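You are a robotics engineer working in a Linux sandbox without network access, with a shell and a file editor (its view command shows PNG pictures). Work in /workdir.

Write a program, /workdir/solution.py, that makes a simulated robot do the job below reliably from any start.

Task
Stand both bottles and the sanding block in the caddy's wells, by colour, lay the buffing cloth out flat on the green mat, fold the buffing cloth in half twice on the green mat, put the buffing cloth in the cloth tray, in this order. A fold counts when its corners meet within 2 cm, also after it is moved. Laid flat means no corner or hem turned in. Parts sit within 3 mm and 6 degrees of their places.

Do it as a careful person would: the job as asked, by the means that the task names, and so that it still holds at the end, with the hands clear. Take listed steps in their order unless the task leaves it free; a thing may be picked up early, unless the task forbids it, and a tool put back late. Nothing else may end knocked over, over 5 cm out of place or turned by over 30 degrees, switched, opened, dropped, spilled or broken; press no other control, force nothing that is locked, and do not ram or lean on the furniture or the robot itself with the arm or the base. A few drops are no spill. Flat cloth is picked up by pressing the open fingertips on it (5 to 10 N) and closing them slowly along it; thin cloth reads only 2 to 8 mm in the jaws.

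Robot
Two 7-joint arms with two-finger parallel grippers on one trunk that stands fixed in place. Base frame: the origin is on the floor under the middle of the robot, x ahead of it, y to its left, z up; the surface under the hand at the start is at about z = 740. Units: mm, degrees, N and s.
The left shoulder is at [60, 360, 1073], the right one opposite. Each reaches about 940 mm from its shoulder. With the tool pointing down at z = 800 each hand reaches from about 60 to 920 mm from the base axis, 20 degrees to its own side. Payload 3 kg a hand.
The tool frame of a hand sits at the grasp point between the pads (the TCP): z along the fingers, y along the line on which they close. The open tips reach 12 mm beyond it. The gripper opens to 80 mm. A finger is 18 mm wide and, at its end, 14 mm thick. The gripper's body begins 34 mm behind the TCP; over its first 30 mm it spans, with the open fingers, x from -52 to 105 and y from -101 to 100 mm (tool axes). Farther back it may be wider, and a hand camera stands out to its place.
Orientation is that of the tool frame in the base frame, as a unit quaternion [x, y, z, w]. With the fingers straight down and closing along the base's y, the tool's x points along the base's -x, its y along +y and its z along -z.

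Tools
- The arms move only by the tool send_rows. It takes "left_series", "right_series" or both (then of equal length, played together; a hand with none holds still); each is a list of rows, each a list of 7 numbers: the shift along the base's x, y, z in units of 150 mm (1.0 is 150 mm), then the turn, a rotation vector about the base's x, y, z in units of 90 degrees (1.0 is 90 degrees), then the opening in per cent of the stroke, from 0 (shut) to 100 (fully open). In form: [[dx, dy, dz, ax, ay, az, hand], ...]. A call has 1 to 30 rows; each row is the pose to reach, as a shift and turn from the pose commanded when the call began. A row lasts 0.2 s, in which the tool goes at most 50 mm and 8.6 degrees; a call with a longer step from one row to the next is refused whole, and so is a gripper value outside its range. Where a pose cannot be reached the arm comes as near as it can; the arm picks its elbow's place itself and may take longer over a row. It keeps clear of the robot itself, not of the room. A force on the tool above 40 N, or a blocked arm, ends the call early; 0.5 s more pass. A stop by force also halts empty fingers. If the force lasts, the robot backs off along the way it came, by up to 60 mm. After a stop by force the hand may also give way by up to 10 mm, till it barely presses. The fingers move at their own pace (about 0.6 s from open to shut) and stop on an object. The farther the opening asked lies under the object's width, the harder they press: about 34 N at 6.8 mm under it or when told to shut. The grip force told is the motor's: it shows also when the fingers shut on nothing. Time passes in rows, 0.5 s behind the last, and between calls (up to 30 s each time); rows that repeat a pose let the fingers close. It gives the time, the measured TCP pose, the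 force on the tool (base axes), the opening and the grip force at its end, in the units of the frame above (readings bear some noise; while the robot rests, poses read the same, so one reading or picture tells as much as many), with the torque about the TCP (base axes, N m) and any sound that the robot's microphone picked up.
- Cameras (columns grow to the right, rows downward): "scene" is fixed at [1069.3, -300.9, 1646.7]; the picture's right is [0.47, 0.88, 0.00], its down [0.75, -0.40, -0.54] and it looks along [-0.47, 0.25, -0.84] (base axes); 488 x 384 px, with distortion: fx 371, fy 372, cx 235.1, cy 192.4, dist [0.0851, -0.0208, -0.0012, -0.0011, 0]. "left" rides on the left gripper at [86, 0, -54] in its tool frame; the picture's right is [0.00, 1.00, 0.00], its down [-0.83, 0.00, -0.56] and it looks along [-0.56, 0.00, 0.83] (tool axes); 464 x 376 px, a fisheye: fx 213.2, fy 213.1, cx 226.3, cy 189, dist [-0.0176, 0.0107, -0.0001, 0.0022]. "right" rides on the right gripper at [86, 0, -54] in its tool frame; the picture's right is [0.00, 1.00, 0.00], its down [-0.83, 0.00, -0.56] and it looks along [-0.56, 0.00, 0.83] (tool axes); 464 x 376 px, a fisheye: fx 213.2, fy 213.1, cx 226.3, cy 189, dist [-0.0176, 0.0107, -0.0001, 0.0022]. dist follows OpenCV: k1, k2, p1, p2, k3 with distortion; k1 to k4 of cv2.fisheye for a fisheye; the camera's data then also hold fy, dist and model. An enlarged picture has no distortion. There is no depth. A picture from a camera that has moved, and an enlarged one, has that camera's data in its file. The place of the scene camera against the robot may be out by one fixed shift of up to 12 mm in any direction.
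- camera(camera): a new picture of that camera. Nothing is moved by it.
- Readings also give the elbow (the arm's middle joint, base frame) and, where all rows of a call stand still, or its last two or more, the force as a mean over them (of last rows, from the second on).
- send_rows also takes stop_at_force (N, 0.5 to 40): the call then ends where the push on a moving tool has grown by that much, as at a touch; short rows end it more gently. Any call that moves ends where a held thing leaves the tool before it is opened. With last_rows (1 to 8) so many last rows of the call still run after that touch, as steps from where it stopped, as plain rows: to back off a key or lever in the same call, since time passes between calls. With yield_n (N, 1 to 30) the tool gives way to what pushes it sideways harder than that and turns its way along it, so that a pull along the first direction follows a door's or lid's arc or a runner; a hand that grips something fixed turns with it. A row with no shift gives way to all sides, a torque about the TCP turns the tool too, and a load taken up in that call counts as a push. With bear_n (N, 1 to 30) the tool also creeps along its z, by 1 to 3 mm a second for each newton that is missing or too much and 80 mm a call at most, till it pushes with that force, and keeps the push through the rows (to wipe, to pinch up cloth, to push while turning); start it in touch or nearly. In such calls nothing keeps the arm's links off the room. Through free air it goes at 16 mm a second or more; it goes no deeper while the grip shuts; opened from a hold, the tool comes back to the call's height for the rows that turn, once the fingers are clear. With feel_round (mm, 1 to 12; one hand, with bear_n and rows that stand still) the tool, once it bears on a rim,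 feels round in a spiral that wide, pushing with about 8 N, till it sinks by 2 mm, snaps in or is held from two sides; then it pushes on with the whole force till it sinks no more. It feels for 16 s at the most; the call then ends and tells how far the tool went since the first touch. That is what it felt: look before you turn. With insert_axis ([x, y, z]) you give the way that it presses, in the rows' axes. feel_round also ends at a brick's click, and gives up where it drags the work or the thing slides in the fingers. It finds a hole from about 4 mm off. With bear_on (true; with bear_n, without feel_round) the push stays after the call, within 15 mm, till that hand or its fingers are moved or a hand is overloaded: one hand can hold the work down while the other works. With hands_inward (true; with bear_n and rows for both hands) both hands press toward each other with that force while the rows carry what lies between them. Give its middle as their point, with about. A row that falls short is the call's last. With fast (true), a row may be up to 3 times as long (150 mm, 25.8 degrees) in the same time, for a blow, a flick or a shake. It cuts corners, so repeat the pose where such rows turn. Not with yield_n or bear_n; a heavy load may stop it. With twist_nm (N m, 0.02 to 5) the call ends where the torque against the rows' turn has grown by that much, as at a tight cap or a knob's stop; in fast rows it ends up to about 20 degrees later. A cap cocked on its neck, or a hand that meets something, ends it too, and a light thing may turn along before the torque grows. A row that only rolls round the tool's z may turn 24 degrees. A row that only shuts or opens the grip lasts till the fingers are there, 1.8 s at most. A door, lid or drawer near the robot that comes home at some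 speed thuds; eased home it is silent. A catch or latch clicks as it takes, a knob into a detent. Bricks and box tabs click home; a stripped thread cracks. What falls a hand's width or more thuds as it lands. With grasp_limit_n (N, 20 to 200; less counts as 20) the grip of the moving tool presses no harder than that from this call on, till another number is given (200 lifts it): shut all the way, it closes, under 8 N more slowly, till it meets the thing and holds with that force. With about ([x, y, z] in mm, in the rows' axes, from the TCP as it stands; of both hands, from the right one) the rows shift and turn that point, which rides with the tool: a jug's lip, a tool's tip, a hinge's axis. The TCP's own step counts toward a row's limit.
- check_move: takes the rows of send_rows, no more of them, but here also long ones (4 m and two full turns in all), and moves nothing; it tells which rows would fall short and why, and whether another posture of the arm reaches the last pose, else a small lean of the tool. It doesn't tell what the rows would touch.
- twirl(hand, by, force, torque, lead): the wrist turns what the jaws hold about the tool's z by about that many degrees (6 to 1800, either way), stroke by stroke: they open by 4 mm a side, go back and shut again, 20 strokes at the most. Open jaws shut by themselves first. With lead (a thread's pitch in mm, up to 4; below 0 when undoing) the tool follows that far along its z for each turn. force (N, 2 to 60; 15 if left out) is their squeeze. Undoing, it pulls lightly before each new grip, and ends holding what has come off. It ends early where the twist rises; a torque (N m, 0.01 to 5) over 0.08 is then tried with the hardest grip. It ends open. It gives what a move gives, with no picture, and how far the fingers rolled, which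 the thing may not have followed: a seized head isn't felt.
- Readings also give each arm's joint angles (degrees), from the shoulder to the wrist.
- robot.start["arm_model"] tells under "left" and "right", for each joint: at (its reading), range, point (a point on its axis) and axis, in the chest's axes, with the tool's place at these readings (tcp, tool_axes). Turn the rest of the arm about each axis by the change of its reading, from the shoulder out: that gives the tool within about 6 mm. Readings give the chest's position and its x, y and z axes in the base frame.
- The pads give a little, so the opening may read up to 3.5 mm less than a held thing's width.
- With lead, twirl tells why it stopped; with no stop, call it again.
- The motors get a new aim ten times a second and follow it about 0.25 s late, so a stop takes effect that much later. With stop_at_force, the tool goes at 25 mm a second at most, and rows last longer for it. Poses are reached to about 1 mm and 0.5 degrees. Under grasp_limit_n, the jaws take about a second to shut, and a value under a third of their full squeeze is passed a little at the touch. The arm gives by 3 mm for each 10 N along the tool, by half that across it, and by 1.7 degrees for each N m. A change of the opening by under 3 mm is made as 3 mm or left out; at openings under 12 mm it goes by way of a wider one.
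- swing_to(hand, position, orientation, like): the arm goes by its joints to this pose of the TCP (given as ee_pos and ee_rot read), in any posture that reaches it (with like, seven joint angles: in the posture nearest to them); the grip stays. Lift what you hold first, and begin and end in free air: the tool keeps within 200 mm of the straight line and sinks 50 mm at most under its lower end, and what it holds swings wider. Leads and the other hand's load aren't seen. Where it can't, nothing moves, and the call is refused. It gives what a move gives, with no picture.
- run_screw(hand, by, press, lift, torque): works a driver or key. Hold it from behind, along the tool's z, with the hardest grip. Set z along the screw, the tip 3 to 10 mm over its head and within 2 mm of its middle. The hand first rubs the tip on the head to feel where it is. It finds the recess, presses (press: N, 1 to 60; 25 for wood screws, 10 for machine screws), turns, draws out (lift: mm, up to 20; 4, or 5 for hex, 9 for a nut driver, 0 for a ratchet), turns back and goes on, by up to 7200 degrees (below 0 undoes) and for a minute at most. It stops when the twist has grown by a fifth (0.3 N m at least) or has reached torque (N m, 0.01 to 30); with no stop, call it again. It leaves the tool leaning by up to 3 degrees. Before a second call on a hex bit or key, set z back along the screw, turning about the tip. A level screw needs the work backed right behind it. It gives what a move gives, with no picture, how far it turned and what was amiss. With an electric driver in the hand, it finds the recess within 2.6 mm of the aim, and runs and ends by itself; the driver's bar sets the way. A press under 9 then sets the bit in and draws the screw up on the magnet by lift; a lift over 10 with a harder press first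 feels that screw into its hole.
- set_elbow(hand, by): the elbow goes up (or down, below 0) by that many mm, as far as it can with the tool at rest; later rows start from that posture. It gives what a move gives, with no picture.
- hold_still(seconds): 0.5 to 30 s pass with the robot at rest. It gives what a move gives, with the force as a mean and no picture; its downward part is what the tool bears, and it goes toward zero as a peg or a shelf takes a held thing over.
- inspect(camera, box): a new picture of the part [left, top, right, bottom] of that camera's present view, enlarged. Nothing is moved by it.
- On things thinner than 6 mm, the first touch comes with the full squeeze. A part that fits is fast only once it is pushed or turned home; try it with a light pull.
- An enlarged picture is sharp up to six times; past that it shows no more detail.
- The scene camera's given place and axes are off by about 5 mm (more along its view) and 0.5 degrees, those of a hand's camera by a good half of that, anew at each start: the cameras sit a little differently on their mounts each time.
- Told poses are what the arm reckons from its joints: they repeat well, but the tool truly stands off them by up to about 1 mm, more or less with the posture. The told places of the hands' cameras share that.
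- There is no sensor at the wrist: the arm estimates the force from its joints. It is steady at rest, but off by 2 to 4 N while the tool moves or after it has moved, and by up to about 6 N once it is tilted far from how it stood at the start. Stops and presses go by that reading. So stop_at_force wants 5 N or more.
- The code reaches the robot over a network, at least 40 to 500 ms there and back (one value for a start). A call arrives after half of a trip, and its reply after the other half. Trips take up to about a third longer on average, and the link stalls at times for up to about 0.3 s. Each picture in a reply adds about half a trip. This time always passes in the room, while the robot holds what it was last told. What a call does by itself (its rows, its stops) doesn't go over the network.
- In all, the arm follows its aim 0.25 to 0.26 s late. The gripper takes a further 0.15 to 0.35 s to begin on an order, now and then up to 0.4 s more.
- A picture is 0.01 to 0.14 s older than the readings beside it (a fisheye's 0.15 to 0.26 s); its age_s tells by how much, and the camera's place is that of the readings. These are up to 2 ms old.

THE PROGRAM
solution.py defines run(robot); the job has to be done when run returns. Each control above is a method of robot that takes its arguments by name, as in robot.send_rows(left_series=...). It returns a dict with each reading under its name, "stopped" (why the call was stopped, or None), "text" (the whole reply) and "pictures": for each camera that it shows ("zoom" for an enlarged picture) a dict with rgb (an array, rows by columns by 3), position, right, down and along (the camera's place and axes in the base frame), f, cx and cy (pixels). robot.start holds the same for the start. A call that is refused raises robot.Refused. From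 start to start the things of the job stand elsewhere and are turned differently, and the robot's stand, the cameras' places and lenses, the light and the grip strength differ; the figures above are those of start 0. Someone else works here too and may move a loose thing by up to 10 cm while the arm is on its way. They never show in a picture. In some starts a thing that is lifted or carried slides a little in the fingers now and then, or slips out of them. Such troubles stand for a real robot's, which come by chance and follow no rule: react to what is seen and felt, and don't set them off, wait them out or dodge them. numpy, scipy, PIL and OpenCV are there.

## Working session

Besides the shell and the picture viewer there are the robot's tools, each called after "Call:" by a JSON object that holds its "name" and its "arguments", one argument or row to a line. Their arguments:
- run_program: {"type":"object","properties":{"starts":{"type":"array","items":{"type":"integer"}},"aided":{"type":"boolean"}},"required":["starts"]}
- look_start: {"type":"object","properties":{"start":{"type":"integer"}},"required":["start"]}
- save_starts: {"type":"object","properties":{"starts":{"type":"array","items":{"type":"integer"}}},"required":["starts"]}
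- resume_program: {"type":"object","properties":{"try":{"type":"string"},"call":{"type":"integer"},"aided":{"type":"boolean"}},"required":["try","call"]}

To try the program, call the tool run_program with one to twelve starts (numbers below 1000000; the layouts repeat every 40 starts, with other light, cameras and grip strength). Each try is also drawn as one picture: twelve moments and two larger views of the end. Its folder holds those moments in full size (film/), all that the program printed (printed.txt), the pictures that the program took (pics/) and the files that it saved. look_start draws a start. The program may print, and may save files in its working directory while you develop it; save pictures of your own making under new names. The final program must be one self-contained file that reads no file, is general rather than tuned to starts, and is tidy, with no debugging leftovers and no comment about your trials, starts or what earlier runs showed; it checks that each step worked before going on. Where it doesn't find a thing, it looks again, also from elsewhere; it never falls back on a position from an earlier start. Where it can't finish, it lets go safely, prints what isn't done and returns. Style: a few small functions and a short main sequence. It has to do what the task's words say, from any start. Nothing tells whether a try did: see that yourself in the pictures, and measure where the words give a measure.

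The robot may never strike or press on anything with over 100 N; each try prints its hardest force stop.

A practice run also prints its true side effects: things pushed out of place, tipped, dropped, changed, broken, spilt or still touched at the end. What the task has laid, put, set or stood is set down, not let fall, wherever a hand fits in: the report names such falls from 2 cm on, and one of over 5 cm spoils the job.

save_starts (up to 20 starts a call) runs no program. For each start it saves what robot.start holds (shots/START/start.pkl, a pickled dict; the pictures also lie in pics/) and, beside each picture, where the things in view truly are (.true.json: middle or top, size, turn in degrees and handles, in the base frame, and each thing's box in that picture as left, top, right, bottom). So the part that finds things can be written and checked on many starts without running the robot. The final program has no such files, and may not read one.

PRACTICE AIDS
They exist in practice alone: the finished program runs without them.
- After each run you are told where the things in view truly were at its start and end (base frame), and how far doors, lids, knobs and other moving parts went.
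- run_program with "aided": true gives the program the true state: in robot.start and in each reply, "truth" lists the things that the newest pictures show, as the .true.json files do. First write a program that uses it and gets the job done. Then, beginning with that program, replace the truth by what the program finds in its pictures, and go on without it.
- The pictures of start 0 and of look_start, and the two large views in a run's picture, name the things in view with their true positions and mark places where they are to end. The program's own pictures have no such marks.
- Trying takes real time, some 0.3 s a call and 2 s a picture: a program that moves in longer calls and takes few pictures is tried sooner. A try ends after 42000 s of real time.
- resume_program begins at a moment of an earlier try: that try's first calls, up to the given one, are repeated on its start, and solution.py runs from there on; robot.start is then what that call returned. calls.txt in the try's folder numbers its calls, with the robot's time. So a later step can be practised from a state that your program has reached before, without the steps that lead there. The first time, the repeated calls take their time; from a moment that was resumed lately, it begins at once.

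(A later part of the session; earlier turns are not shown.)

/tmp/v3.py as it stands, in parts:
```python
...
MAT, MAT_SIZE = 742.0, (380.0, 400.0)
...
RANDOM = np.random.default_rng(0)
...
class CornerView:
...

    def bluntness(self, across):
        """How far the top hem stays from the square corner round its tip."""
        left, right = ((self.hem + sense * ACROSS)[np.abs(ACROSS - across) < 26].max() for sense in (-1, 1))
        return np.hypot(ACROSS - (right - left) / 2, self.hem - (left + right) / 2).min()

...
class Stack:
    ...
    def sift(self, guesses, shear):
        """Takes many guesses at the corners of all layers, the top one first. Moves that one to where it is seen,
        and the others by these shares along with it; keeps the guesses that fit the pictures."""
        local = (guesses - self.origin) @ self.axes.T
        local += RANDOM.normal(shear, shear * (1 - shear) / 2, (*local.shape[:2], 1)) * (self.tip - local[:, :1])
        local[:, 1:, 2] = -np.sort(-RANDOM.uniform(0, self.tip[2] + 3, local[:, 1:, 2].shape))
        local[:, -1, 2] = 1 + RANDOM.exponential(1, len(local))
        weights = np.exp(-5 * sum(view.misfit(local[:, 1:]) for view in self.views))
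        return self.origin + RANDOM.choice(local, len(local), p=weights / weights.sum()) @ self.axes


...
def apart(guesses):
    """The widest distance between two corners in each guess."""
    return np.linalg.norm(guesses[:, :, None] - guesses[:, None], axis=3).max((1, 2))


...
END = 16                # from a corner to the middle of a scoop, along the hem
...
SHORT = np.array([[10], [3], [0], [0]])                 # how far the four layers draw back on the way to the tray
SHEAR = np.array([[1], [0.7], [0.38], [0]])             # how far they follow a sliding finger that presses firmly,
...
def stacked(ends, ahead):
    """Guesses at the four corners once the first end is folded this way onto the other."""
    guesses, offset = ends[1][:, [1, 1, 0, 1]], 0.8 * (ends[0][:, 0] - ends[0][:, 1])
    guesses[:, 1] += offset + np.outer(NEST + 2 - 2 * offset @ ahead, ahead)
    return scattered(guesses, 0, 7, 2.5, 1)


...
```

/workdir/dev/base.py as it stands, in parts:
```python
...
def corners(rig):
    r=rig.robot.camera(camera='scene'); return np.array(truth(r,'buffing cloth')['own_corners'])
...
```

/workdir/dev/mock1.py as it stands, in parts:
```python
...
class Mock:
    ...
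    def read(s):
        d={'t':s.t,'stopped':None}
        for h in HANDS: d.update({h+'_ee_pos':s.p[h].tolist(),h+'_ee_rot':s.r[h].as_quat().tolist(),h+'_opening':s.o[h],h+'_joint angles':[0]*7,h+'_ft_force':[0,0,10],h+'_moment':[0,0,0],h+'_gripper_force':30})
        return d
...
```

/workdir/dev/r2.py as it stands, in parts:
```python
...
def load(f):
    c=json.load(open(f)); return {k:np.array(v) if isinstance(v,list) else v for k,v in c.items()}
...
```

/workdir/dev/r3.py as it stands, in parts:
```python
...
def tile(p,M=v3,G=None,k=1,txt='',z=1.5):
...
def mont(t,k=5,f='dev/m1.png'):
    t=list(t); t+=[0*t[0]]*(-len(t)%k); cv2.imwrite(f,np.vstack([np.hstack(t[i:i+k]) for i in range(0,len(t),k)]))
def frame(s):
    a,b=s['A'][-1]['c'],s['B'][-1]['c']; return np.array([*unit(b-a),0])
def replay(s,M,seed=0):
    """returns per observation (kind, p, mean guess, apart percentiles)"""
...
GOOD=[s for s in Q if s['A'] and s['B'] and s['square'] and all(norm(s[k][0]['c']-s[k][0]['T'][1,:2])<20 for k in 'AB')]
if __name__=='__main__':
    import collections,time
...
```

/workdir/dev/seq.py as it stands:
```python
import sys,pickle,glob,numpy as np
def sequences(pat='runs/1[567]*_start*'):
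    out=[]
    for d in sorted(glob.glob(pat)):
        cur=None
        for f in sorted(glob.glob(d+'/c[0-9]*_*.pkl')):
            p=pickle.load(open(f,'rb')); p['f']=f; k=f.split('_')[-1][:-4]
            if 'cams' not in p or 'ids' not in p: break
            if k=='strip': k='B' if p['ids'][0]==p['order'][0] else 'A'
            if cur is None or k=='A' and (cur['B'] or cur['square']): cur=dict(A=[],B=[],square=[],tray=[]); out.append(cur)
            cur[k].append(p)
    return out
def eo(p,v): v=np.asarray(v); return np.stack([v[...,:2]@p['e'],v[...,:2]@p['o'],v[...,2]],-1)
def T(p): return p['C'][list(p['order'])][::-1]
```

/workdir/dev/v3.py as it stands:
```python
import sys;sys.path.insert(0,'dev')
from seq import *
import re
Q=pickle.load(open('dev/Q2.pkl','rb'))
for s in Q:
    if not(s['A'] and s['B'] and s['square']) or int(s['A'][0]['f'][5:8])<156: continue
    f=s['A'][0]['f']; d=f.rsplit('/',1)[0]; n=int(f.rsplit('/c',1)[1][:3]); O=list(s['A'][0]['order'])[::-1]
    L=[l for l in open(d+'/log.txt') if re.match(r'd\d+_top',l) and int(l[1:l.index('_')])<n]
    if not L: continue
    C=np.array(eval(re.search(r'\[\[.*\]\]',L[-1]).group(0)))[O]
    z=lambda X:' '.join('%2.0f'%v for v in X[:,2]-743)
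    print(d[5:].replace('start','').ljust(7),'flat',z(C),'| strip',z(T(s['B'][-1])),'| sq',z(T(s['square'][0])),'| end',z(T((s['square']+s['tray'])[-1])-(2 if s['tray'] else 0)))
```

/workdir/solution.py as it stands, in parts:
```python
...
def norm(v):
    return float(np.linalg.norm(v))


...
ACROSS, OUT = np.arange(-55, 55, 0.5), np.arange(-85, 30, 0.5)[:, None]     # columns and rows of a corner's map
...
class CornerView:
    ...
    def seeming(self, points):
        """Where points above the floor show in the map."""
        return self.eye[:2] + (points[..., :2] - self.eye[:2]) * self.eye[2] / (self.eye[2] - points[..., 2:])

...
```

View /workdir/dev/m1.png

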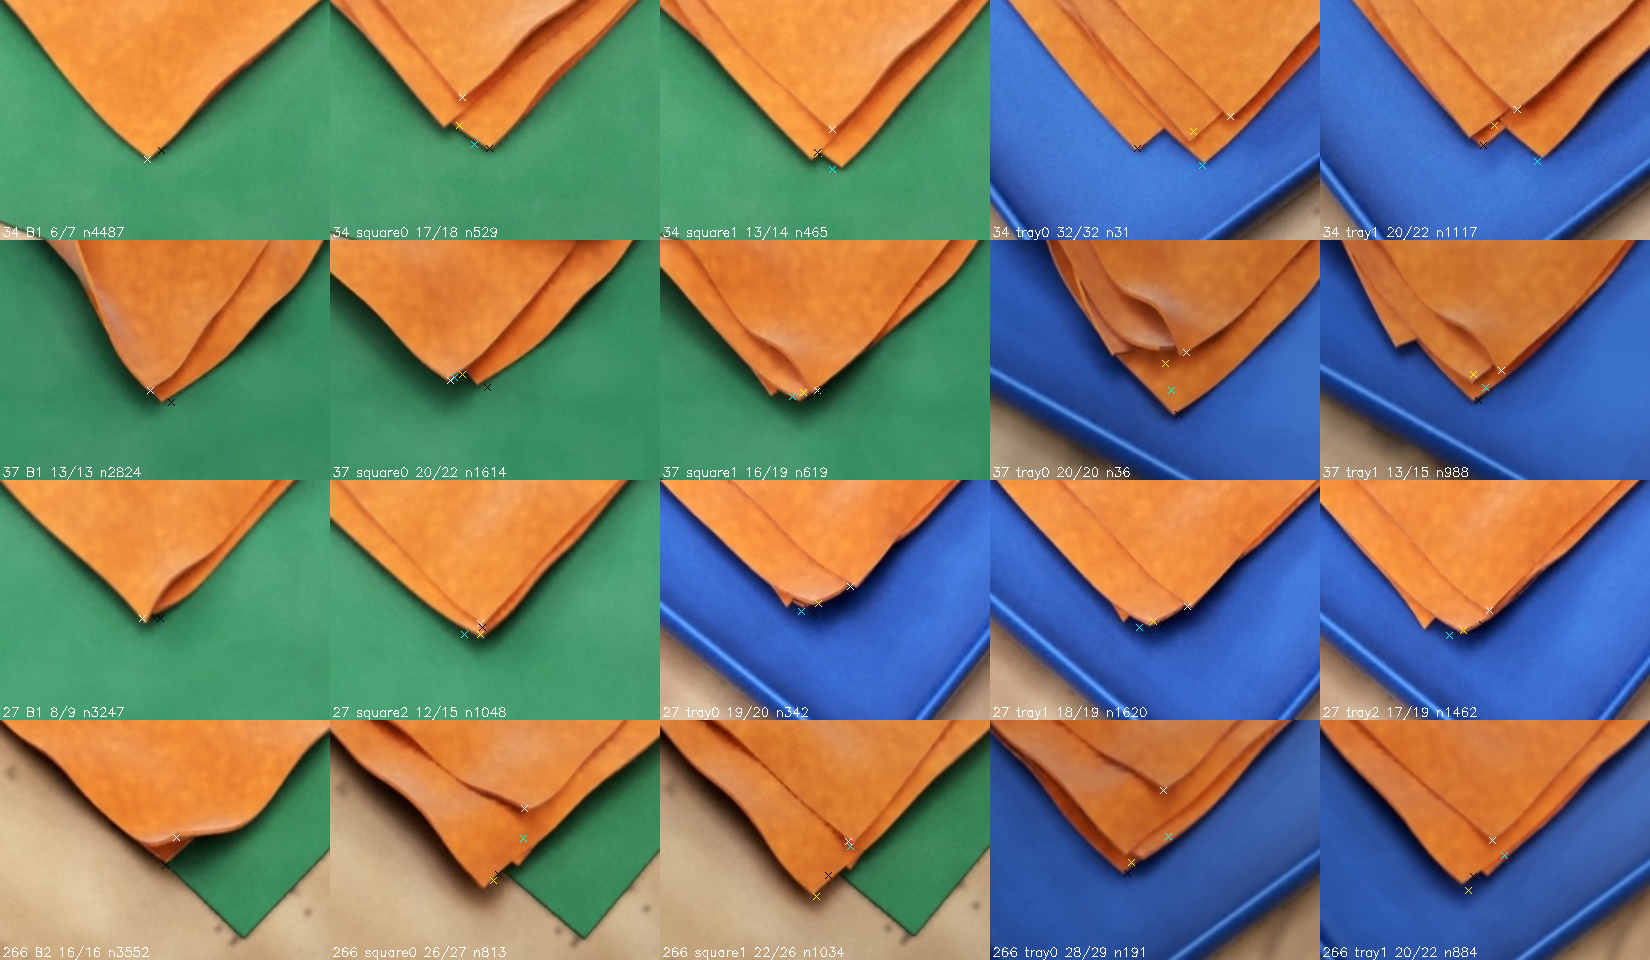

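```bash
cd /workdir && grep -hoE "^def (iron|pat|press|flatten|tamp|crease|dab|tap)\w*\(.*" runs/*/solution.py | sort | uniq -c; cat > dev/r4.py <<'EOF'
import sys; sys.path.insert(0,'dev'); from r3 import *
def tips(v,w,sg):
    r=ndimage.gaussian_filter1d(v.rim.astype(float),sg); a,b=(np.degrees(np.arctan((r-np.roll(r,s))/(w/2))) for s in (w,-w)); t=a+b
    ok=(t==ndimage.maximum_filter1d(t,9))&(ndimage.maximum_filter1d(v.rim,2*w+9,mode='constant',cval=1000)<100)&(t>25)
    return np.c_[ACROSS,v.rim,t][ok]
for w,sg in ((4,1),(6,1),(8,1)):
  for k in (0,1):
    R=[];n=0
    for s in GOOD:
        for p in s['square']+s['tray']:
            S=obj(p); v=S.views[k]; T=v.seeming((p['T']-S.origin)@S.axes.T); n+=1
            for t in tips(v,w,sg): d=t[:2]-T; j=np.linalg.norm(d,axis=1).argmin(); R.append((t[2],norm(d[j]),*d[j],j))
    R=np.array(R); print(w,k,n,' '.join(f'{lo}:{m.sum()}/{(R[m,1]>4).sum()}/{(R[m,1]>10).sum()}' for lo in range(25,100,10) for m in [(R[:,0]>=lo)&(R[:,0]<lo+(10 if lo<95 else 99))]),'bias',np.median(R[R[:,0]>50,2:4],0).round(1),'med',np.median(R[R[:,0]>50,1]).round(1))
EOF
python3 dev/r4.py
```

```text
      1 def iron(rig,hand,tip,inward,end,n):
      8 def pat(rig,lead):
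      3 def press(rig,xy,yaw,secs=0,n=8):
4 0 641 25:166/74/47 35:183/31/24 45:259/25/17 55:289/4/1 65:160/3/2 75:50/3/1 85:16/5/2 95:34/16/11 bias [ 0.2 -1.2] med 1.6
4 1 641 25:135/36/28 35:145/10/3 45:326/10/7 55:378/2/2 65:130/0/0 75:28/0/0 85:11/0/0 95:12/2/1 bias [ 0.4 -0.5] med 1.1
6 0 641 25:132/56/37 35:150/35/27 45:160/21/17 55:207/13/6 65:277/11/3 75:127/1/0 85:39/0/0 95:46/17/9 bias [ 0.3 -1.1] med 1.6
6 1 641 25:118/34/27 35:117/22/17 45:156/7/2 55:262/8/5 65:356/0/0 75:100/0/0 85:28/0/0 95:17/2/1 bias [ 0.4 -0.5] med 1.1
8 0 641 25:140/53/34 35:121/31/22 45:159/32/25 55:166/17/11 65:230/10/2 75:196/5/2 85:57/0/0 95:54/15/8 bias [ 0.3 -1.1] med 1.6
8 1 641 25:115/38/28 35:122/22/18 45:133/16/12 55:203/8/1 65:307/4/3 75:185/0/0 85:43/1/0 95:23/1/1 bias [ 0.5 -0.5] med 1.2
```

```bash
cd /workdir && for f in $(grep -lE "^def (press|pat)\(" runs/*/solution.py | sed -n '1p;4p;9,11p'); do d=$(dirname $f); echo == $d; grep -E -A9 "^def (press|pat)\(" $f | cut -c1-220 | head -10; grep RESULT $d/printed.txt | tail -12 | cut -c1-170; done 2>/dev/null | head -120
```

```text
== runs/099_start5
def pat(rig,lead):
    C=corners(rig); o=C[C[:,2].argmin()] if not hasattr(rig,'ci') else C[rig.ci]; rig.ci=getattr(rig,'ci',C[:,2].argmin())
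    return [(round((c-o)[:2]@-lead),round((c-o)[:2]@left_of(lead)),round(c[2]-o[2])) for c in C],spread_of(rig)
def spine_stow(rig,mat,gap=44,depth=5.0,z=800):
    sq=state(rig,mat,'s'); C=corners(rig)[:,:2].mean(0)
    T=rig.robot.T['cloth tray_top']; tray=Rect(T['top'],T['yaw'],(210,210)); hand='left' if mat.local(tray.centre)[1]>0 else 'right'
    m=max(sq.middles,key=lambda m:SIDE[hand]*m[1]); lead=unit(m-sq.centre); m=sq.outline[np.linalg.norm(sq.outline-m,axis=1).argmin()]
    log('RESULT before',pat(rig,lead))
    xy=m-(gap-SHY)*lead; q=pose(xy,MAT+17,yaw_for(hand,xy,heading(lead)+90,180),gap=0)
    scoop(rig,{hand:q},-lead,depth,gap); snap(rig,hand,'s',90); log('RESULT held',pat(rig,lead))
== runs/102_start15
def pat(rig,lead):
    C=corners(rig); o=C[C[:,2].argmin()] if not hasattr(rig,'ci') else C[rig.ci]; rig.ci=getattr(rig,'ci',C[:,2].argmin())
    return [(round((c-o)[:2]@-lead),round((c-o)[:2]@left_of(lead)),round(c[2]-o[2])) for c in C],spread_of(rig)
def spine_stow(rig,mat,gap=44,depth=5.0,z=800):
    sq=state(rig,mat,'s'); C=corners(rig)[:,:2].mean(0)
    T=rig.robot.T['cloth tray_top']; tray=Rect(T['top'],T['yaw'],(210,210)); hand='left' if mat.local(tray.centre)[1]>0 else 'right'
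    m=max(sq.middles,key=lambda m:SIDE[hand]*m[1]); lead=unit(m-sq.centre); m=sq.outline[np.linalg.norm(sq.outline-m,axis=1).argmin()]
    log('RESULT before',pat(rig,lead))
    xy=m-(gap-SHY)*lead; q=pose(xy,MAT+17,yaw_for(hand,xy,heading(lead)+90,180),gap=0)
    scoop(rig,{hand:q},-lead,depth,gap); snap(rig,hand,'s',90); log('RESULT held',pat(rig,lead))
== runs/173_start10
def press(rig,xy,yaw,secs=0,n=8):
    h=nearer_hand(xy); q=resting(pose(xy,0,yaw_for(h,xy,yaw,180),gap=0),MAT)
    rig.move({h:[changed(rig.aim[h],z=max(rig.aim[h][2],850)),changed(q,z=850),changed(q,z=q[2]+10)]},step=30); rig.move({h:[changed(q,z=q[2])]},step=1.2,stop_at_force=n)
    if secs: rig.read=rig.robot.hold_still(seconds=secs)
    rig.rise(h,850)
def run(robot):
    rig,mat=setup4(robot); show(rig,'start')
    for i in range(2): rig.read=rig.robot.hold_still(seconds=30); show(rig,'waited')
    C=corners(rig); t=C[np.argmax(C[:,2])]; inward=unit(np.array(rig.truth_cloth['centre'][:2])-C[:,:2].mean(0))
    for secs in (0,0,30,30):
== runs/174_start10
def press(rig,xy,yaw,secs=0,n=8):
    h=nearer_hand(xy); q=resting(pose(xy,0,yaw_for(h,xy,yaw,180),gap=0),MAT); make_way(rig,h)
    rig.move({h:[changed(rig.aim[h],z=max(rig.aim[h][2],850)),changed(q,z=850),changed(q,z=q[2]+10)]},step=30); rig.move({h:[changed(q,z=q[2])]},step=1.2,stop_at_force=n)
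    if secs: rig.read=rig.robot.hold_still(seconds=secs)
    rig.rise(h,850)
def run(robot):
    rig,mat=setup4(robot); show(rig,'start')
    C=corners(rig); i=np.argmax(C[:,2]); inward=unit(np.array(rig.truth_cloth['centre'][:2])-C[:,:2].mean(0))
    for d,secs in ((26,0),(18,0),(10,0),(10,30),(10,30),(2,0)):
        press(rig,corners(rig)[i,:2]+d*inward,heading(inward),secs,5); picture(rig,nearer_hand(C[0])); show(rig,f'pressed {d} {secs}')
== runs/175_start10
def press(rig,xy,yaw,secs=0,n=8):
    h=nearer_hand(xy); q=resting(pose(xy,0,yaw_for(h,xy,yaw,180),gap=0),MAT); make_way(rig,h)
    rig.move({h:[changed(rig.aim[h],z=max(rig.aim[h][2],850)),changed(q,z=850),changed(q,z=q[2]+10)]},step=30); rig.move({h:[changed(q,z=q[2])]},step=1.2,stop_at_force=n)
    if secs: rig.read=rig.robot.hold_still(seconds=secs)
    rig.rise(h,850)
def iron(rig,hand,tip,inward,end,n):
    """sweep with the outer finger, stop when its inner face is `end` inside the tip, then press with it"""
    xy=tip+70*inward; q=pose(xy,0,yaw_for(hand,xy,heading(inward)+90,180))
    P=lambda gap,t: resting(tipped(changed(q,xy=xy-gap/2*inward,gap=gap),-t*inward),MAT)
    path=[P(g,2.3) for g in np.linspace(12,70-end,10)]
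```

```bash
cd /workdir && cat > dev/r5.py <<'EOF'
import sys; sys.path.insert(0,'dev'); from r3 import *
import types
def module(edits,base='/tmp/v3.py'):
    s=open(base).read()
    for a,b in edits:
        if a is None: s+='\n'+b
        else: assert a in s,a; s=s.replace(a,b)
    M=types.ModuleType('m'); exec(s,M.__dict__); return M
TIPS=[("    def bluntness(self, across):",'''    def more(self):
        rim = ndimage.gaussian_filter1d(self.rim, 1)
        bend = sum(np.degrees(np.arctan((rim - np.roll(rim, n)) / 2.5)) for n in (5, -5))
        whole = ndimage.maximum_filter1d(self.rim, 19, mode='constant', cval=1000) < 1000
        self.tips = np.c_[ACROSS, self.rim + 0.5][whole & (bend == ndimage.maximum_filter1d(bend, 9)) & (bend > 52)]

    def pull(self, corners):
        odds = 1
        for tip in self.tips:
            misses = tip - self.seeming(corners)
            near = (1 + (misses ** 2).sum(2) / 9) ** -2
            chosen = range(len(near)), (near / RANDOM.exponential(size=near.shape)).argmax(1)
            corners[..., :2][chosen] += misses[chosen]
            odds *= near.sum(1)
        for tip in self.tips:
            odds *= (1 + ((tip - self.seeming(corners)) ** 2).sum(2).min(1) / 4) ** -3
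        return odds

    def bluntness(self, across):'''),("        weights = np.exp(-5 *","        weights = self.views[1].pull(local) * np.exp(-5 *")]
def work(a):
    M=module(a); return [replay(s,M) for s in GOOD],{r:replay(U['runs/'+r][-1],M)[-1][3][0] for r in END}
def report(name,res):
    O,E=res; R=[];B=[]
    for s,o in zip(GOOD,O):
        for k,i,G,a,x,n in o:
            p=s[k][i]; e=np.linalg.norm(G-p['T'],axis=1)
            if k in 'AB': B.append(e)
            elif p['S']['neat']>.86: R.append((*e,a[0],apart(p['T'][None])[0],k=='tray',n))
    R=np.array(R); B=np.array(B); d=R[:,4]-R[:,5]; m=np.minimum(R[:,4],R[:,5])<24; t=R[:,6]>0
    print(f'{name:14s} strip',B.clip(0,15).mean(0).round(2),'err',R[:,:4].clip(0,15).mean(0).round(2),'sum %.2f'%R[:,:4].clip(0,15).mean(0).sum(),'>8:',(R[:,:4]>8).sum(0),'apart mae %.2f bias %.1f'%(np.abs(d[m]).clip(0,10).mean(),np.median(d[m])),'miss',((R[:,4]<19.5)&(R[:,5]>21)).sum(),((R[:,4]<19.5)&(R[:,5]>21)&t).sum(),'alarm',((R[:,4]>21)&(R[:,5]<19.5)).sum(),((R[:,4]>21)&(R[:,5]<19.5)&t).sum(),'of',len(R),t.sum(),'n',int(np.median(R[:,7])))
    print(' '*14,' '.join(f'{E[r]-END[r]:+.0f}' for r in END),'mae %.2f'%np.mean([min(abs(E[r]-END[r]),10) for r in END]))
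    return R
def go(V):
    from multiprocessing import Pool
    res=dict(zip(V,Pool(2).map(work,list(V.values()),1)))
    for n,r in res.items(): report(n,r)
    pickle.dump(res,open('/tmp/res.pkl','wb'))
if __name__=='__main__': go({'v3':[],'tips':TIPS})
EOF
time OMP_NUM_THREADS=1 python3 dev/r5.py
```

```text
v3             strip [4.32 3.87] err [3.03 6.94 7.29 3.7 ] sum 20.97 >8: [ 19 153 167  41] apart mae 3.00 bias -1.0 miss 40 16 alarm 3 2 of 474 219 n 510
               -6 -3 +2 -1 +0 -6 +0 +0 +4 -2 -4 -1 -1 -5 +1 +1 -22 -1 -1 mae 2.56
tips           strip [4.39 3.54] err [3.09 6.96 7.23 3.49] sum 20.78 >8: [ 23 153 169  44] apart mae 2.56 bias -0.4 miss 29 11 alarm 1 0 of 474 219 n 832
               -6 -2 +1 -1 +1 -1 -1 +3 +3 -2 -3 -2 -1 -4 +0 +0 -2 -1 -2 mae 1.87
real	0m52.742s
user	1m36.944s
sys	0m1.297s
```

```bash
cd /workdir && grep -h RESULT runs/17[345]_start10/printed.txt | cut -c1-150; cat > dev/r6.py <<'EOF'
import sys; sys.path.insert(0,'dev'); from r5 import *
res=pickle.load(open('/tmp/res.pkl','rb')); M=module(TIPS); t=[]
for s,o in zip(GOOD,res[sys.argv[1]][0]):
    for k,i,G,a,x,n in o:
        p=s[k][i]; A=apart(p['T'][None])[0]
        if k not in 'AB' and p['S']['neat']>.86 and a[0]<19.5 and A>21: t.append(tile(p,M,G,1,f"{p['f'][5:-4].replace('start','')} {a[0]:.0f} T{A:.0f} z"+','.join(f'{z:.0f}' for z in p['T'][:,2]-p['floor'])+f'~{G[0,2]-p["floor"]:.0f}'))
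mont(t)
EOF
python3 dev/r6.py tips
```

```text
(no output)
```

View /workdir/dev/m1.png

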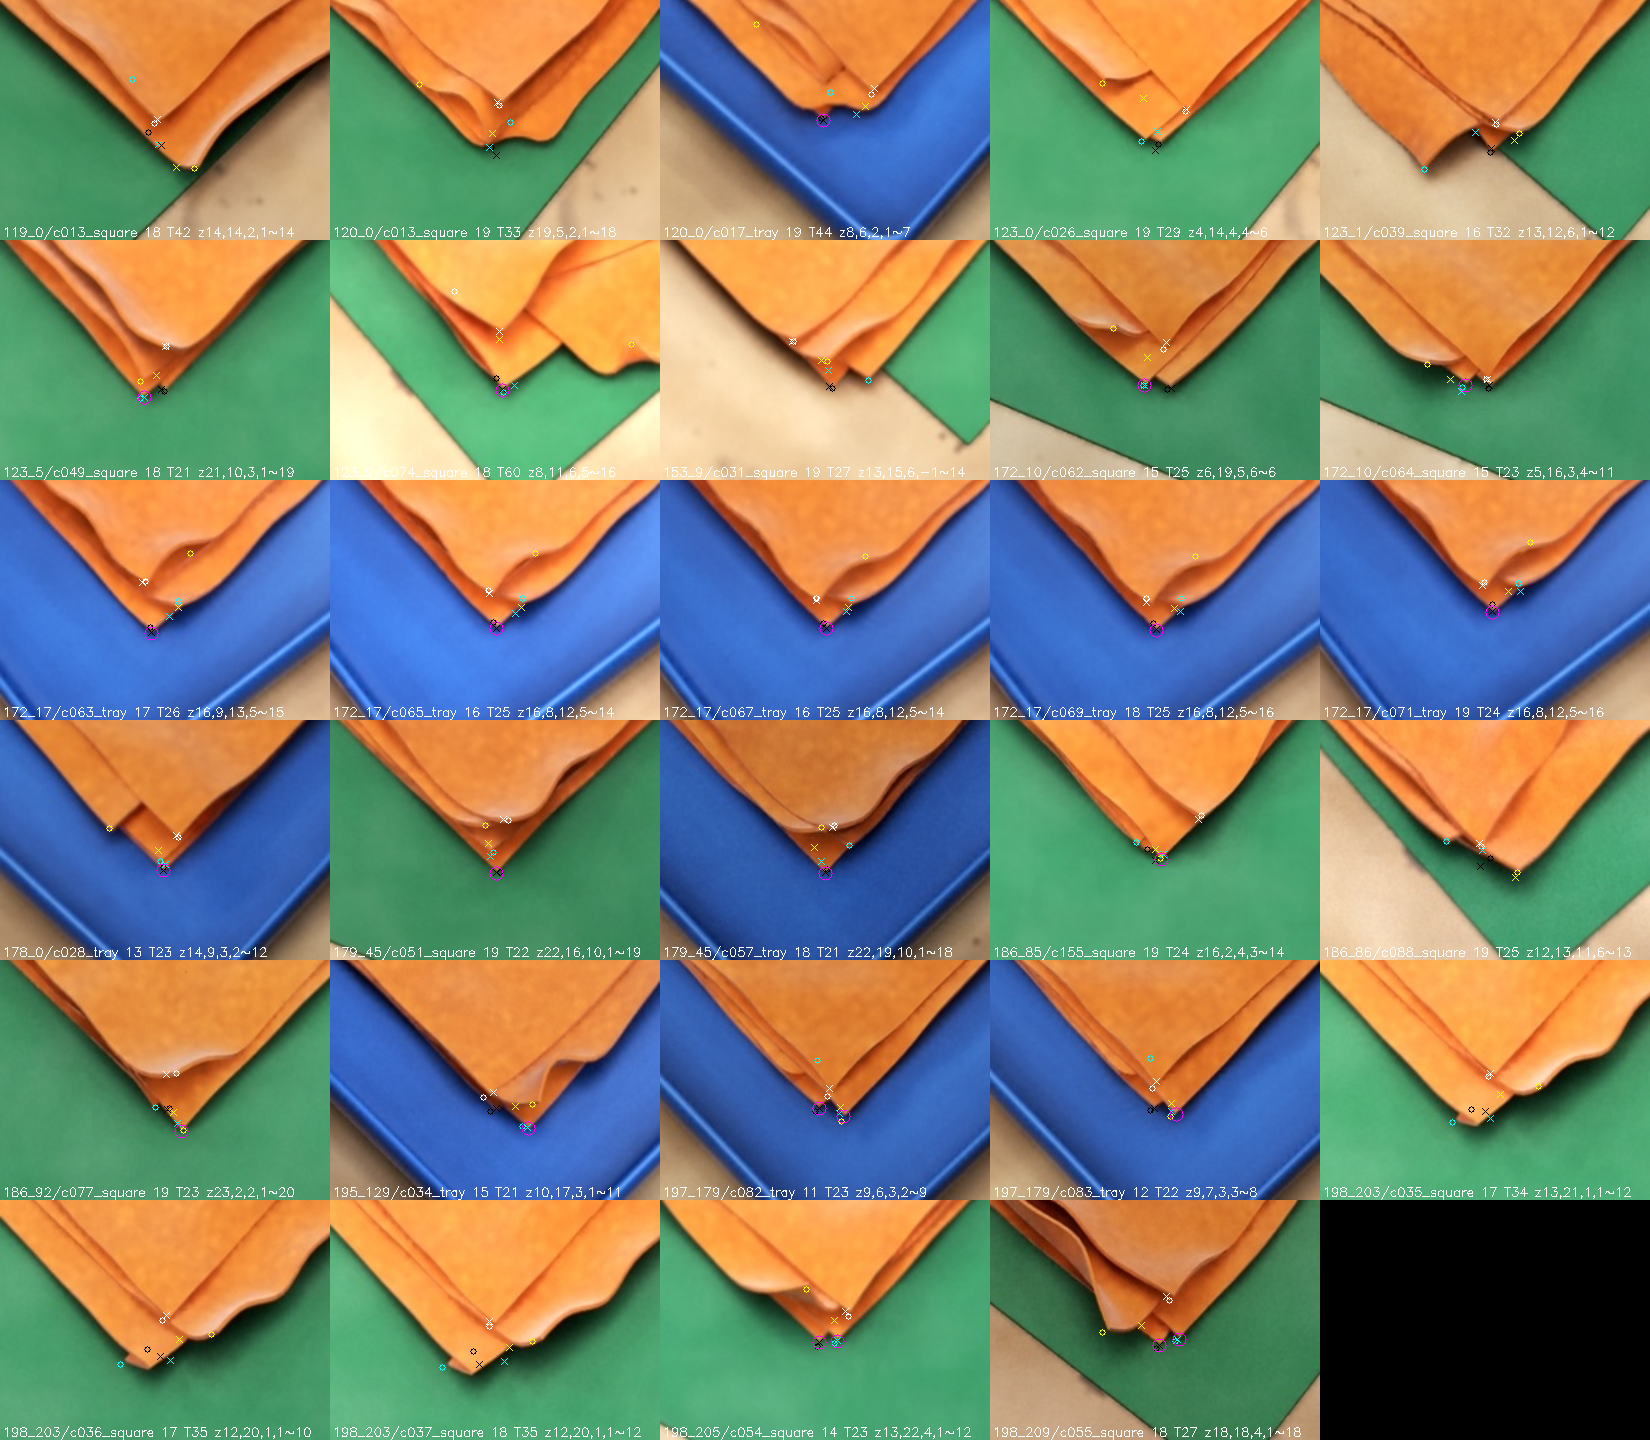

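```bash
cd /workdir && grep -hE "^(start|waited|pressed|iron)" runs/17[345]_start10/printed.txt | cut -c1-150; cat > dev/r7.py <<'EOF'
import sys; sys.path.insert(0,'dev'); from r5 import *
Z=np.array([(*p['S']['tip'],*((p['T'][0]-p['S']['origin'])@p['S']['axes'].T),p['T'][-1,2]-p['floor'],p['floor']>MAT,*(p['T'][1:3,2]-p['floor'])) for s in Q for p in s['square']+s['tray'] if p['S']['neat']>.86])
for lo,hi in ((0,6),(6,9),(9,12),(12,15),(15,18),(18,21),(21,35)):
    for t in (0,1):
        m=(Z[:,2]>=lo)&(Z[:,2]<hi)&(Z[:,7]==t); d=Z[m,3:6]-Z[m,:3]; print(lo,t,m.sum(),np.median(d,0).round(1),np.median(np.abs(d-np.median(d,0)),0).round(1),'bottom',np.percentile(Z[m,6],(20,50,80)).round(1),'2nd',np.percentile(Z[m,8],(20,50,80)).round(1),'3rd',np.percentile(Z[m,9],(20,50,80)).round(1))
TAIL=[("RANDOM.choice([0.8, 0.8, 0.8, 1.8], shape)","RANDOM.choice([0.8, 1.8, 4], shape, p=[0.72, 0.22, 0.06])")]
WIDE=[("-40, 40)) < 28)[::4]","-40, 40)) < 36)[::4]")]
go({'tail':TIPS+TAIL,'wide':TIPS+WIDE,'tail+8':TIPS+TAIL+[("np.exp(-5 *","np.exp(-8 *")],'t42':TIPS+[("bend > 52","bend > 42")]})
EOF
time OMP_NUM_THREADS=1 python3 dev/r7.py
```

```text
0 0 24 [-1.3  1.3 -0.5] [1.6 1.  1. ] bottom [1. 2. 4.] 2nd [1.  3.  6.4] 3rd [1.6 3.  4. ]
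0 1 20 [-0.1  2.2  0.5] [1.  0.7 1. ] bottom [1.  1.  5.2] 2nd [ 1.   4.5 10.2] 3rd [2.  2.5 5.2]
6 0 53 [-0.1  1.6  0.5] [0.9 0.9 1. ] bottom [1. 1. 4.] 2nd [3. 6. 9.] 3rd [1.  3.  5.6]
6 1 65 [0.  1.9 0.5] [0.7 1.1 1. ] bottom [1. 1. 3.] 2nd [3. 5. 9.] 3rd [2. 3. 5.]
9 0 82 [-0.6  1.6  0. ] [1. 1. 1.] bottom [1. 1. 3.] 2nd [ 2.2  8.  12. ] 3rd [2. 3. 6.]
9 1 59 [-0.4  1.5  0. ] [0.8 0.7 1. ] bottom [1. 1. 4.] 2nd [ 4.6  9.  11.4] 3rd [2. 3. 6.]
12 0 49 [-0.2  1.1  0.5] [1.  0.6 0.5] bottom [1. 1. 5.] 2nd [ 7.6 10.  13. ] 3rd [2.6 5.  7. ]
12 1 51 [-0.2  0.6  0.5] [0.8 0.9 1. ] bottom [1. 1. 5.] 2nd [ 7. 10. 14.] 3rd [3. 5. 8.]
15 0 38 [-0.4  1.3  0. ] [0.8 1.2 2. ] bottom [1. 1. 3.] 2nd [ 4.   9.  11.6] 3rd [2. 5. 7.]
15 1 27 [-0.   0.6  0. ] [0.8 1.  1. ] bottom [1.  1.  4.8] 2nd [ 3.2 11.  17. ] 3rd [ 1.2  4.  12. ]
18 0 27 [-0.3  1.   1. ] [0.9 0.7 1. ] bottom [1. 1. 1.] 2nd [ 4.   9.  11.8] 3rd [2. 3. 6.]
18 1 13 [0.7 1.2 1.5] [0.8 0.9 1. ] bottom [1. 1. 1.] 2nd [ 8.8 13.  16.2] 3rd [3.4 4.  9.2]
21 0 11 [-0.2 -0.3  1. ] [1.7 1.  1. ] bottom [1. 1. 1.] 2nd [ 5. 13. 15.] 3rd [1. 3. 4.]
21 1 5 [0.1 0.  1. ] [0.4 0.9 1. ] bottom [1. 1. 1.] 2nd [14.  16.  17.6] 3rd [3.6 4.  7.2]
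tail           strip [4.4  3.55] err [3.14 7.22 7.34 3.59] sum 21.29 >8: [ 25 171 181  43] apart mae 2.47 bias -0.2 miss 28 13 alarm 2 0 of 474 219 n 777
               -6 -0 +2 +2 +1 -2 -1 +4 +3 -2 -2 -1 -1 -4 +1 +0 +0 -1 -1 mae 1.88
wide           strip [4.44 3.57] err [3.12 7.16 7.37 3.57] sum 21.22 >8: [ 25 170 177  42] apart mae 2.57 bias -0.2 miss 28 13 alarm 3 0 of 474 219 n 820
               -5 -2 +1 -1 +1 -1 -0 +2 +3 -2 -2 -1 -1 -4 +1 +0 -1 -1 -2 mae 1.67
tail+8         strip [4.71 3.72] err [3.28 6.99 7.12 3.64] sum 21.03 >8: [ 30 163 168  43] apart mae 2.53 bias -0.4 miss 27 12 alarm 2 0 of 474 219 n 373
               -6 -2 +1 -1 +0 -2 -1 +5 +5 -2 -3 -1 -1 -3 +1 +0 -5 -1 -1 mae 2.23
t42            strip [4.39 3.51] err [3.11 6.83 7.11 3.41] sum 20.46 >8: [ 23 148 166  39] apart mae 2.47 bias -0.2 miss 25 10 alarm 2 0 of 474 219 n 856
               -6 -2 +1 -1 +0 -2 -1 +3 +2 -2 -3 -1 -1 -4 +0 +0 -5 -1 -1 mae 1.86
real	1m58.454s
user	3m42.989s
sys	0m1.935s
```

```bash
cd /workdir && tail -n 12 runs/17[45]_start10/printed.txt | cut -c1-130; grep -h RESULT runs/19[5-8]_start*/printed.txt | grep -B1 -A1 "ratchet" | cut -c1-90 | sed 's/.*RESULT//' | head -70
```

```text
==> runs/174_start10/printed.txt <==

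==> runs/175_start10/printed.txt <==
```

```bash
cd /workdir && cat > dev/r8.py <<'EOF'
import sys; sys.path.insert(0,'dev'); from r5 import *
from seq import eo
G=[s for s in GOOD if s['A'][0]['f'][5:8]>='186']
rel=lambda p:eo(p,p['T']-p['T'][-1])
def st(n,X): X=np.array(X); print(n,len(X),'med',np.median(X,0).round(1).tolist(),'sd',(1.48*np.median(np.abs(X-np.median(X,0)),0)).round(1).tolist(),'p90',np.percentile(np.abs(X-np.median(X,0)),90,0).round(0).tolist())
X=[]
for s in G:
    p=s['square'][0]; q=max(s['A'][-1],s['B'][-1],key=lambda p:p['f']); C=q['C'][list(q['order'])]; ends=[C[[2,3]][None],C[[1,0]][None]]
    g=stacked(ends,frame(s)).mean(0); g=g+SHEAR*(p['T'][0]-g[0]); X.append(eo(p,p['T']-g)[1:,:2].ravel())
st('fold2',X); print(eo(p,frame(s)))
X=[]
for s in G:
    if s['tray']:
        a,b=rel(s['square'][-1]),rel(s['tray'][0]); g=a-SHORT*eo(s['square'][0],frame(s)); g=g+SHEAR*(b[0]-g[0]); X.append(np.r_[(b-a)[:3,:2].ravel(),(b-g)[1:3,:2].ravel()])
st('tray',X)
for k in ('square','tray'):
    X=[]
    for s in G:
        for a,b in zip(s[k],s[k][1:]): d=eo(a,b['T']-a['T']); X.append((d-SHEAR*d[0])[1:,:2].ravel())
    st(k,X)
    X=[]
    for s in G:
        for a,b in zip(s[k],s[k][1:]):
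            d=(b['T']-a['T'])[:,:2]
            if 5<norm(d[0])<35: X.append(d[1:]@d[0]/(d[0]@d[0]))
    st(k+' share',X)
for k in ('square','tray'):
  for i in (0,-1): st(k+str(i),[rel(s[k][i])[:3].ravel() for s in G if s['tray']])
print(sorted(round(apart(s['tray'][-1]['T'][None])[0]) for s in G if s['tray']))
EOF
python3 dev/r8.py
```

```text
fold2 64 med [1.5, -4.3, 4.6, 0.4, -0.0, -0.0] sd [6.4, 3.4, 6.1, 4.8, 0.0, 0.1] p90 [16.0, 13.0, 13.0, 9.0, 1.0, 3.0]
[ 0.99973733 -0.02291873  0.        ]
tray 49 med [-13.5, -0.8, -4.7, -2.6, -1.6, -0.5, 0.1, -2.7, -0.8, -0.5] sd [5.8, 6.2, 5.2, 3.4, 2.2, 1.7, 5.7, 3.4, 3.7, 2.0] p90 [10.0, 11.0, 6.0, 7.0, 4.0, 3.0, 9.0, 5.0, 6.0, 3.0]
square 106 med [-0.8, -1.2, -0.5, -1.1, 0.0, 0.0] sd [3.3, 3.0, 2.2, 1.7, 0.0, 0.0] p90 [6.0, 7.0, 6.0, 4.0, 1.0, 1.0]
square share 80 med [0.6, 0.2, 0.0] sd [0.4, 0.3, 0.0] p90 [1.0, 0.0, 0.0]
tray 68 med [-0.4, -0.1, -0.7, -0.0, 0.0, 0.0] sd [2.2, 1.4, 2.7, 1.4, 0.0, 0.0] p90 [6.0, 4.0, 6.0, 3.0, 1.0, 1.0]
tray share 43 med [0.6, 0.2, 0.0] sd [0.3, 0.2, 0.0] p90 [0.0, 0.0, 0.0]
square0 49 med [-14.4, -4.9, 11.0, -2.1, -2.1, 9.0, 1.0, -2.5, 2.0] sd [10.6, 6.7, 5.9, 7.9, 6.5, 7.4, 3.3, 3.2, 3.0] p90 [15.0, 16.0, 16.0, 14.0, 13.0, 10.0, 6.0, 5.0, 6.0]
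square-1 49 med [-2.8, 0.0, 9.0, 3.4, 0.5, 7.0, 3.5, -2.6, 1.0] sd [2.7, 3.9, 4.4, 6.5, 5.1, 4.4, 4.2, 3.2, 1.5] p90 [6.0, 7.0, 8.0, 9.0, 13.0, 8.0, 8.0, 6.0, 5.0]
tray0 49 med [-15.9, 0.1, 9.0, -0.0, -2.6, 7.0, 2.3, -2.9, 2.0] sd [6.5, 7.1, 4.4, 5.2, 6.4, 4.4, 3.5, 2.9, 1.5] p90 [12.0, 14.0, 11.0, 11.0, 10.0, 8.0, 11.0, 6.0, 5.0]
tray-1 49 med [-3.4, -1.0, 9.0, 4.3, -4.1, 6.0, 4.7, -2.8, 1.0] sd [2.3, 3.2, 4.4, 7.9, 4.6, 4.4, 5.4, 3.0, 1.5] p90 [5.0, 6.0, 8.0, 10.0, 12.0, 8.0, 10.0, 7.0, 5.0]
[7, 8, 10, 11, 11, 11, 11, 11, 12, 12, 12, 12, 12, 13, 13, 13, 14, 14, 14, 16, 16, 17, 17, 17, 17, 17, 18, 18, 18, 19, 19, 20, 20, 20, 20, 20, 20, 20, 20, 20, 20, 21, 21, 22, 22, 26, 28, 34, 36]
```

```bash
cd /workdir && ls runs/174_start10 runs/198_start203 | grep -v -E "pkl|png" | tr '\n' ' '; grep -h -E "start|pressed|iron" runs/17[45]_start10/log.txt | cut -c1-110 | head -30; cat runs/19[5-8]_start*/printed.txt | grep -B1 -A1 "ratchet" | cut -c1-90 | head -70
```

```text
runs/174_start10: calls.txt film log.txt pics printed.txt solution.py  runs/198_start203: calls.txt film log.txt pics printed.txt solution.py RESULT start [[549, -74, 743], [548, -69, 753], [552, -68, 752], [560, -52, 774]] (25, 40) 0.26 774.0 5
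RESULT pressed 26 0 [[549, -74, 744], [548, -70, 753], [552, -70, 755], [560, -47, 771]] (29, 40) 0.26 771.0 2
RESULT pressed 18 0 [[549, -74, 744], [548, -71, 753], [553, -71, 754], [560, -48, 770]] (28, 38) 0.26 770.0 4
RESULT pressed 10 0 [[549, -74, 744], [548, -71, 753], [553, -72, 753], [559, -49, 769]] (27, 37) 0.26 769.0 6
RESULT pressed 10 30 [[549, -74, 744], [548, -71, 753], [553, -72, 751], [558, -49, 768]] (27, 36) 0.26 768.0 
RESULT pressed 10 30 [[549, -74, 744], [548, -71, 753], [553, -73, 751], [557, -51, 769]] (24, 35) 0.26 769.0 
RESULT pressed 2 0 [[549, -74, 744], [548, -72, 752], [553, -73, 751], [555, -47, 762]] (28, 33) 0.26 767.0 28
RESULT start [[549, -74, 743], [548, -69, 753], [552, -68, 752], [560, -52, 774]] (25, 40) 0.26 774.0 3
  pressed [(3.0, 5.9, -0.03)]
  pressed [(3.1, 8.1, 0.22)]
RESULT iron24 [[549, -74, 743], [547, -74, 750], [556, -78, 749], [548, -71, 761]] (11, 18) 0.26 766.0 101
  pressed [(3.0, 7.5, 0.36)]
RESULT iron12 [[549, -74, 743], [546, -74, 750], [556, -79, 749], [547, -70, 763]] (13, 20) 0.26 766.0 142
RESULT pressed 30 [[549, -74, 743], [546, -74, 750], [556, -79, 749], [547, -70, 762]] (13, 20) 0.26 766.0 155
RESULT pressed 20 [[549, -74, 743], [546, -74, 750], [556, -79, 749], [548, -69, 764]] (13, 22) 0.26 766.0 168
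RESULT pressed 10 [[549, -74, 743], [546, -74, 750], [556, -79, 749], [547, -69, 764]] (13, 22) 0.26 766.0 181
```

```bash
cd /workdir && cat runs/19[5-8]_start*/log.txt | grep RESULT | grep -B1 -A1 "ratchet" | cut -c8-90 | head -80; grep -h RESULT runs/19[1-4]_start*/log.txt | cut -c8-110 | head -40
```

```text
tray 10,-5,0 17,-6,9 1,0,11 =18/20~19 eh7 @ 369
WOULD ratchet 26 30
tray 9,-4,0 13,-5,10 -2,0,12 =16/17~18 eh8 @ 378

tray 3,-3,0 -7,-17,11 -19,-3,12 =22/25~25 n90 @ 417
WOULD ratchet 18 22
tray 5,-1,1 -3,-4,10 -5,2,12 =10/15~14 n92 @ 426

tray -8,-1,2 2,4,7 -13,8,8 =16/17~16 n92 eh9 @ 343
WOULD ratchet 6 14
tray -8,-1,2 4,3,6 -9,6,8 =13/14~14 n93 eh9 @ 352

tray 6,-4,-1 4,-2,2 -20,6,-4 =28/28~27 es8 eb11 @ 378
WOULD ratchet 15 30
tray 3,1,2 3,1,4 -8,2,5 =11/12~16 eb10 @ 387

square 5,-4,-1 12,-10,5 1,-13,6 =16/17~20 n92 @ 436
WOULD ratchet 22 22
square -1,3,1 2,1,7 -3,-7,8 =10/12~14 n92 eh7 @ 445

tray 3,0,1 16,-5,2 -2,-4,8 =18/19~20 @ 481
WOULD ratchet 27 30
tray 5,-1,1 17,-5,1 -2,-3,8 =19/20~20 @ 490

square 17,-14,-4 15,-6,5 0,0,4 =22/23~21 @ 466
WOULD ratchet 24 30
square 20,-17,-5 17,-7,3 2,-0,2 =27/27~18 es8 eh11 @ 475

tray 19,-15,-7 13,-8,2 -4,-2,1 =26/28~25 @ 511
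WOULD ratchet 22 30
tray 21,-17,-6 14,-7,2 -1,-2,1 =28/28~23 eh7 @ 520
WOULD ratchet 25 30
tray 25,-22,-7 18,-9,1 2,-3,0 =33/34~19 es10 eh17 @ 529

tray 26,-20,0 27,-12,0 5,4,9 =33/33~31 es10 eh29 @ 421
WOULD ratchet 30 30
tray 20,-16,0 18,-8,0 -0,-1,12 =26/28~26 n90 es9 eh25 @ 430
WOULD ratchet 29 30
tray 12,-8,0 7,-1,0 -2,-3,12 =16/20~16 n90 es9 eh13 @ 439

tray 13,-7,0 14,-2,1 -3,2,6 =18/19~16 eh8 @ 439
WOULD ratchet 18 22
tray 10,-3,0 9,3,1 -3,3,6 =14/16~14 eh8 @ 448

square -1,1,1 7,9,4 -19,15,6 =26/26~25 n91 es7 eh7 @ 403
WOULD ratchet 0 15
square -2,1,1 9,7,5 -6,10,4 =15/15~17 eh8 @ 412

tray 3,-3,2 9,-4,7 -6,-1,5 =15/15~15 @ 458
WOULD ratchet 11 14
tray 3,-3,2 5,-1,6 -6,-1,6 =11/11~14 eh8 @ 467

tray 2,-4,1 2,-5,3 -26,5,6 =30/30~28 @ 350
WOULD ratchet 0 28
tray 3,-5,1 7,-6,2 -3,0,4 =12/12~12 @ 359

tray 2,-4,6 -11,-6,8 -21,-8,7 =23/23~24 n93 @ 286
WOULD ratchet 0 20
tray 3,-5,5 -2,-5,8 -5,-5,10 =8/12~12 @ 295

tray 7,-8,-1 6,-7,11 -2,-0,7 =12/14~14 @ 802
WOULD ratchet 19 22
tray 6,-5,0 3,-5,13 -7,4,8 =16/17~16 es8 eh8 @ 811
tray 8,-6,-1 7,-7,12 -3,3,7 =15/17~16 n91 es7 @ 820
WOULD ratchet 17 22
tray 11,-8,-2 10,-9,12 -1,1,6 =15/18~16 n91 es9 @ 829
WOULD ratchet 25 30
tray 8,-6,-1 12,-11,11 1,1,6 =16/20~13 es12 @ 838

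tray -0,-2,1 -8,-9,4 -21,-5,4 =21/22~23 @ 357
WOULD ratchet 0 18
tray -0,-2,2 -4,-7,5 -9,-2,7 =9/11~12 @ 366

square 10,-9,3 13,-8,5 -3,0,12 =18/19~17 n92 @ 686
WOULD ratchet 18 22
square 6,-5,6 7,-2,8 -2,1,13 =10/13~14 n92 @ 695

tray 9,-6,4 13,-8,9 -3,2,13 =19/20~15 n92 @ 736
WOULD ratchet 11 14
tray 9,-5,5 13,-7,10 -3,2,14 =19/20~16 n91 @ 745
smooth 3 curl 0.38 area 0.975 5 6 0.96 757.0 d1 @ 25
smooth 1 curl 0.35 area 0.971 6 7 0.95 757.0 d2 @ 47
flat [290. 295.] 4 13 0.98 757.0 call 71 real 634
shape [150. 302.] 11 8 call 135
stripB 3,-11,9 @ 139
stripA 7,5,-4 eb9 @ 149
stripB 6,-1,11 @ 159
stripA 10,7,-5 eb9 @ 164
shape [149. 303.] 5 5 call 167
shut -1,-1,9 -251,6,33 -254,-2,35
up -1,-1,9 -139,7,101 -141,2,103
fold2 right 96 2.7 2.5 30 @ 188
shape [151. 151.] 3 2 call 194
square 1,0,7 3,2,9 -10,3,15 =13/18~18 n89 @ 198
WOULD sweep
square 1,1,5 3,1,7 -6,6,10 =10/13~12 @ 208
shape [150. 152.] 5 4 call 215
spine 0,0,6 2,0,8 -12,5,11 w3.4
laid -3,-1,5 -4,-2,6 -17,1,11 w3.4
shape [144. 149.] 8 7 call 234
in tray [10. 19.] 6 -2
tray -4,-2,5 -3,-2,6 -16,2,12 =16/20~21 n92 @ 238
tray -1,-1,4 8,-1,5 -1,3,8 =10/11~11 @ 247
DONE (10, 11) real 1234
```

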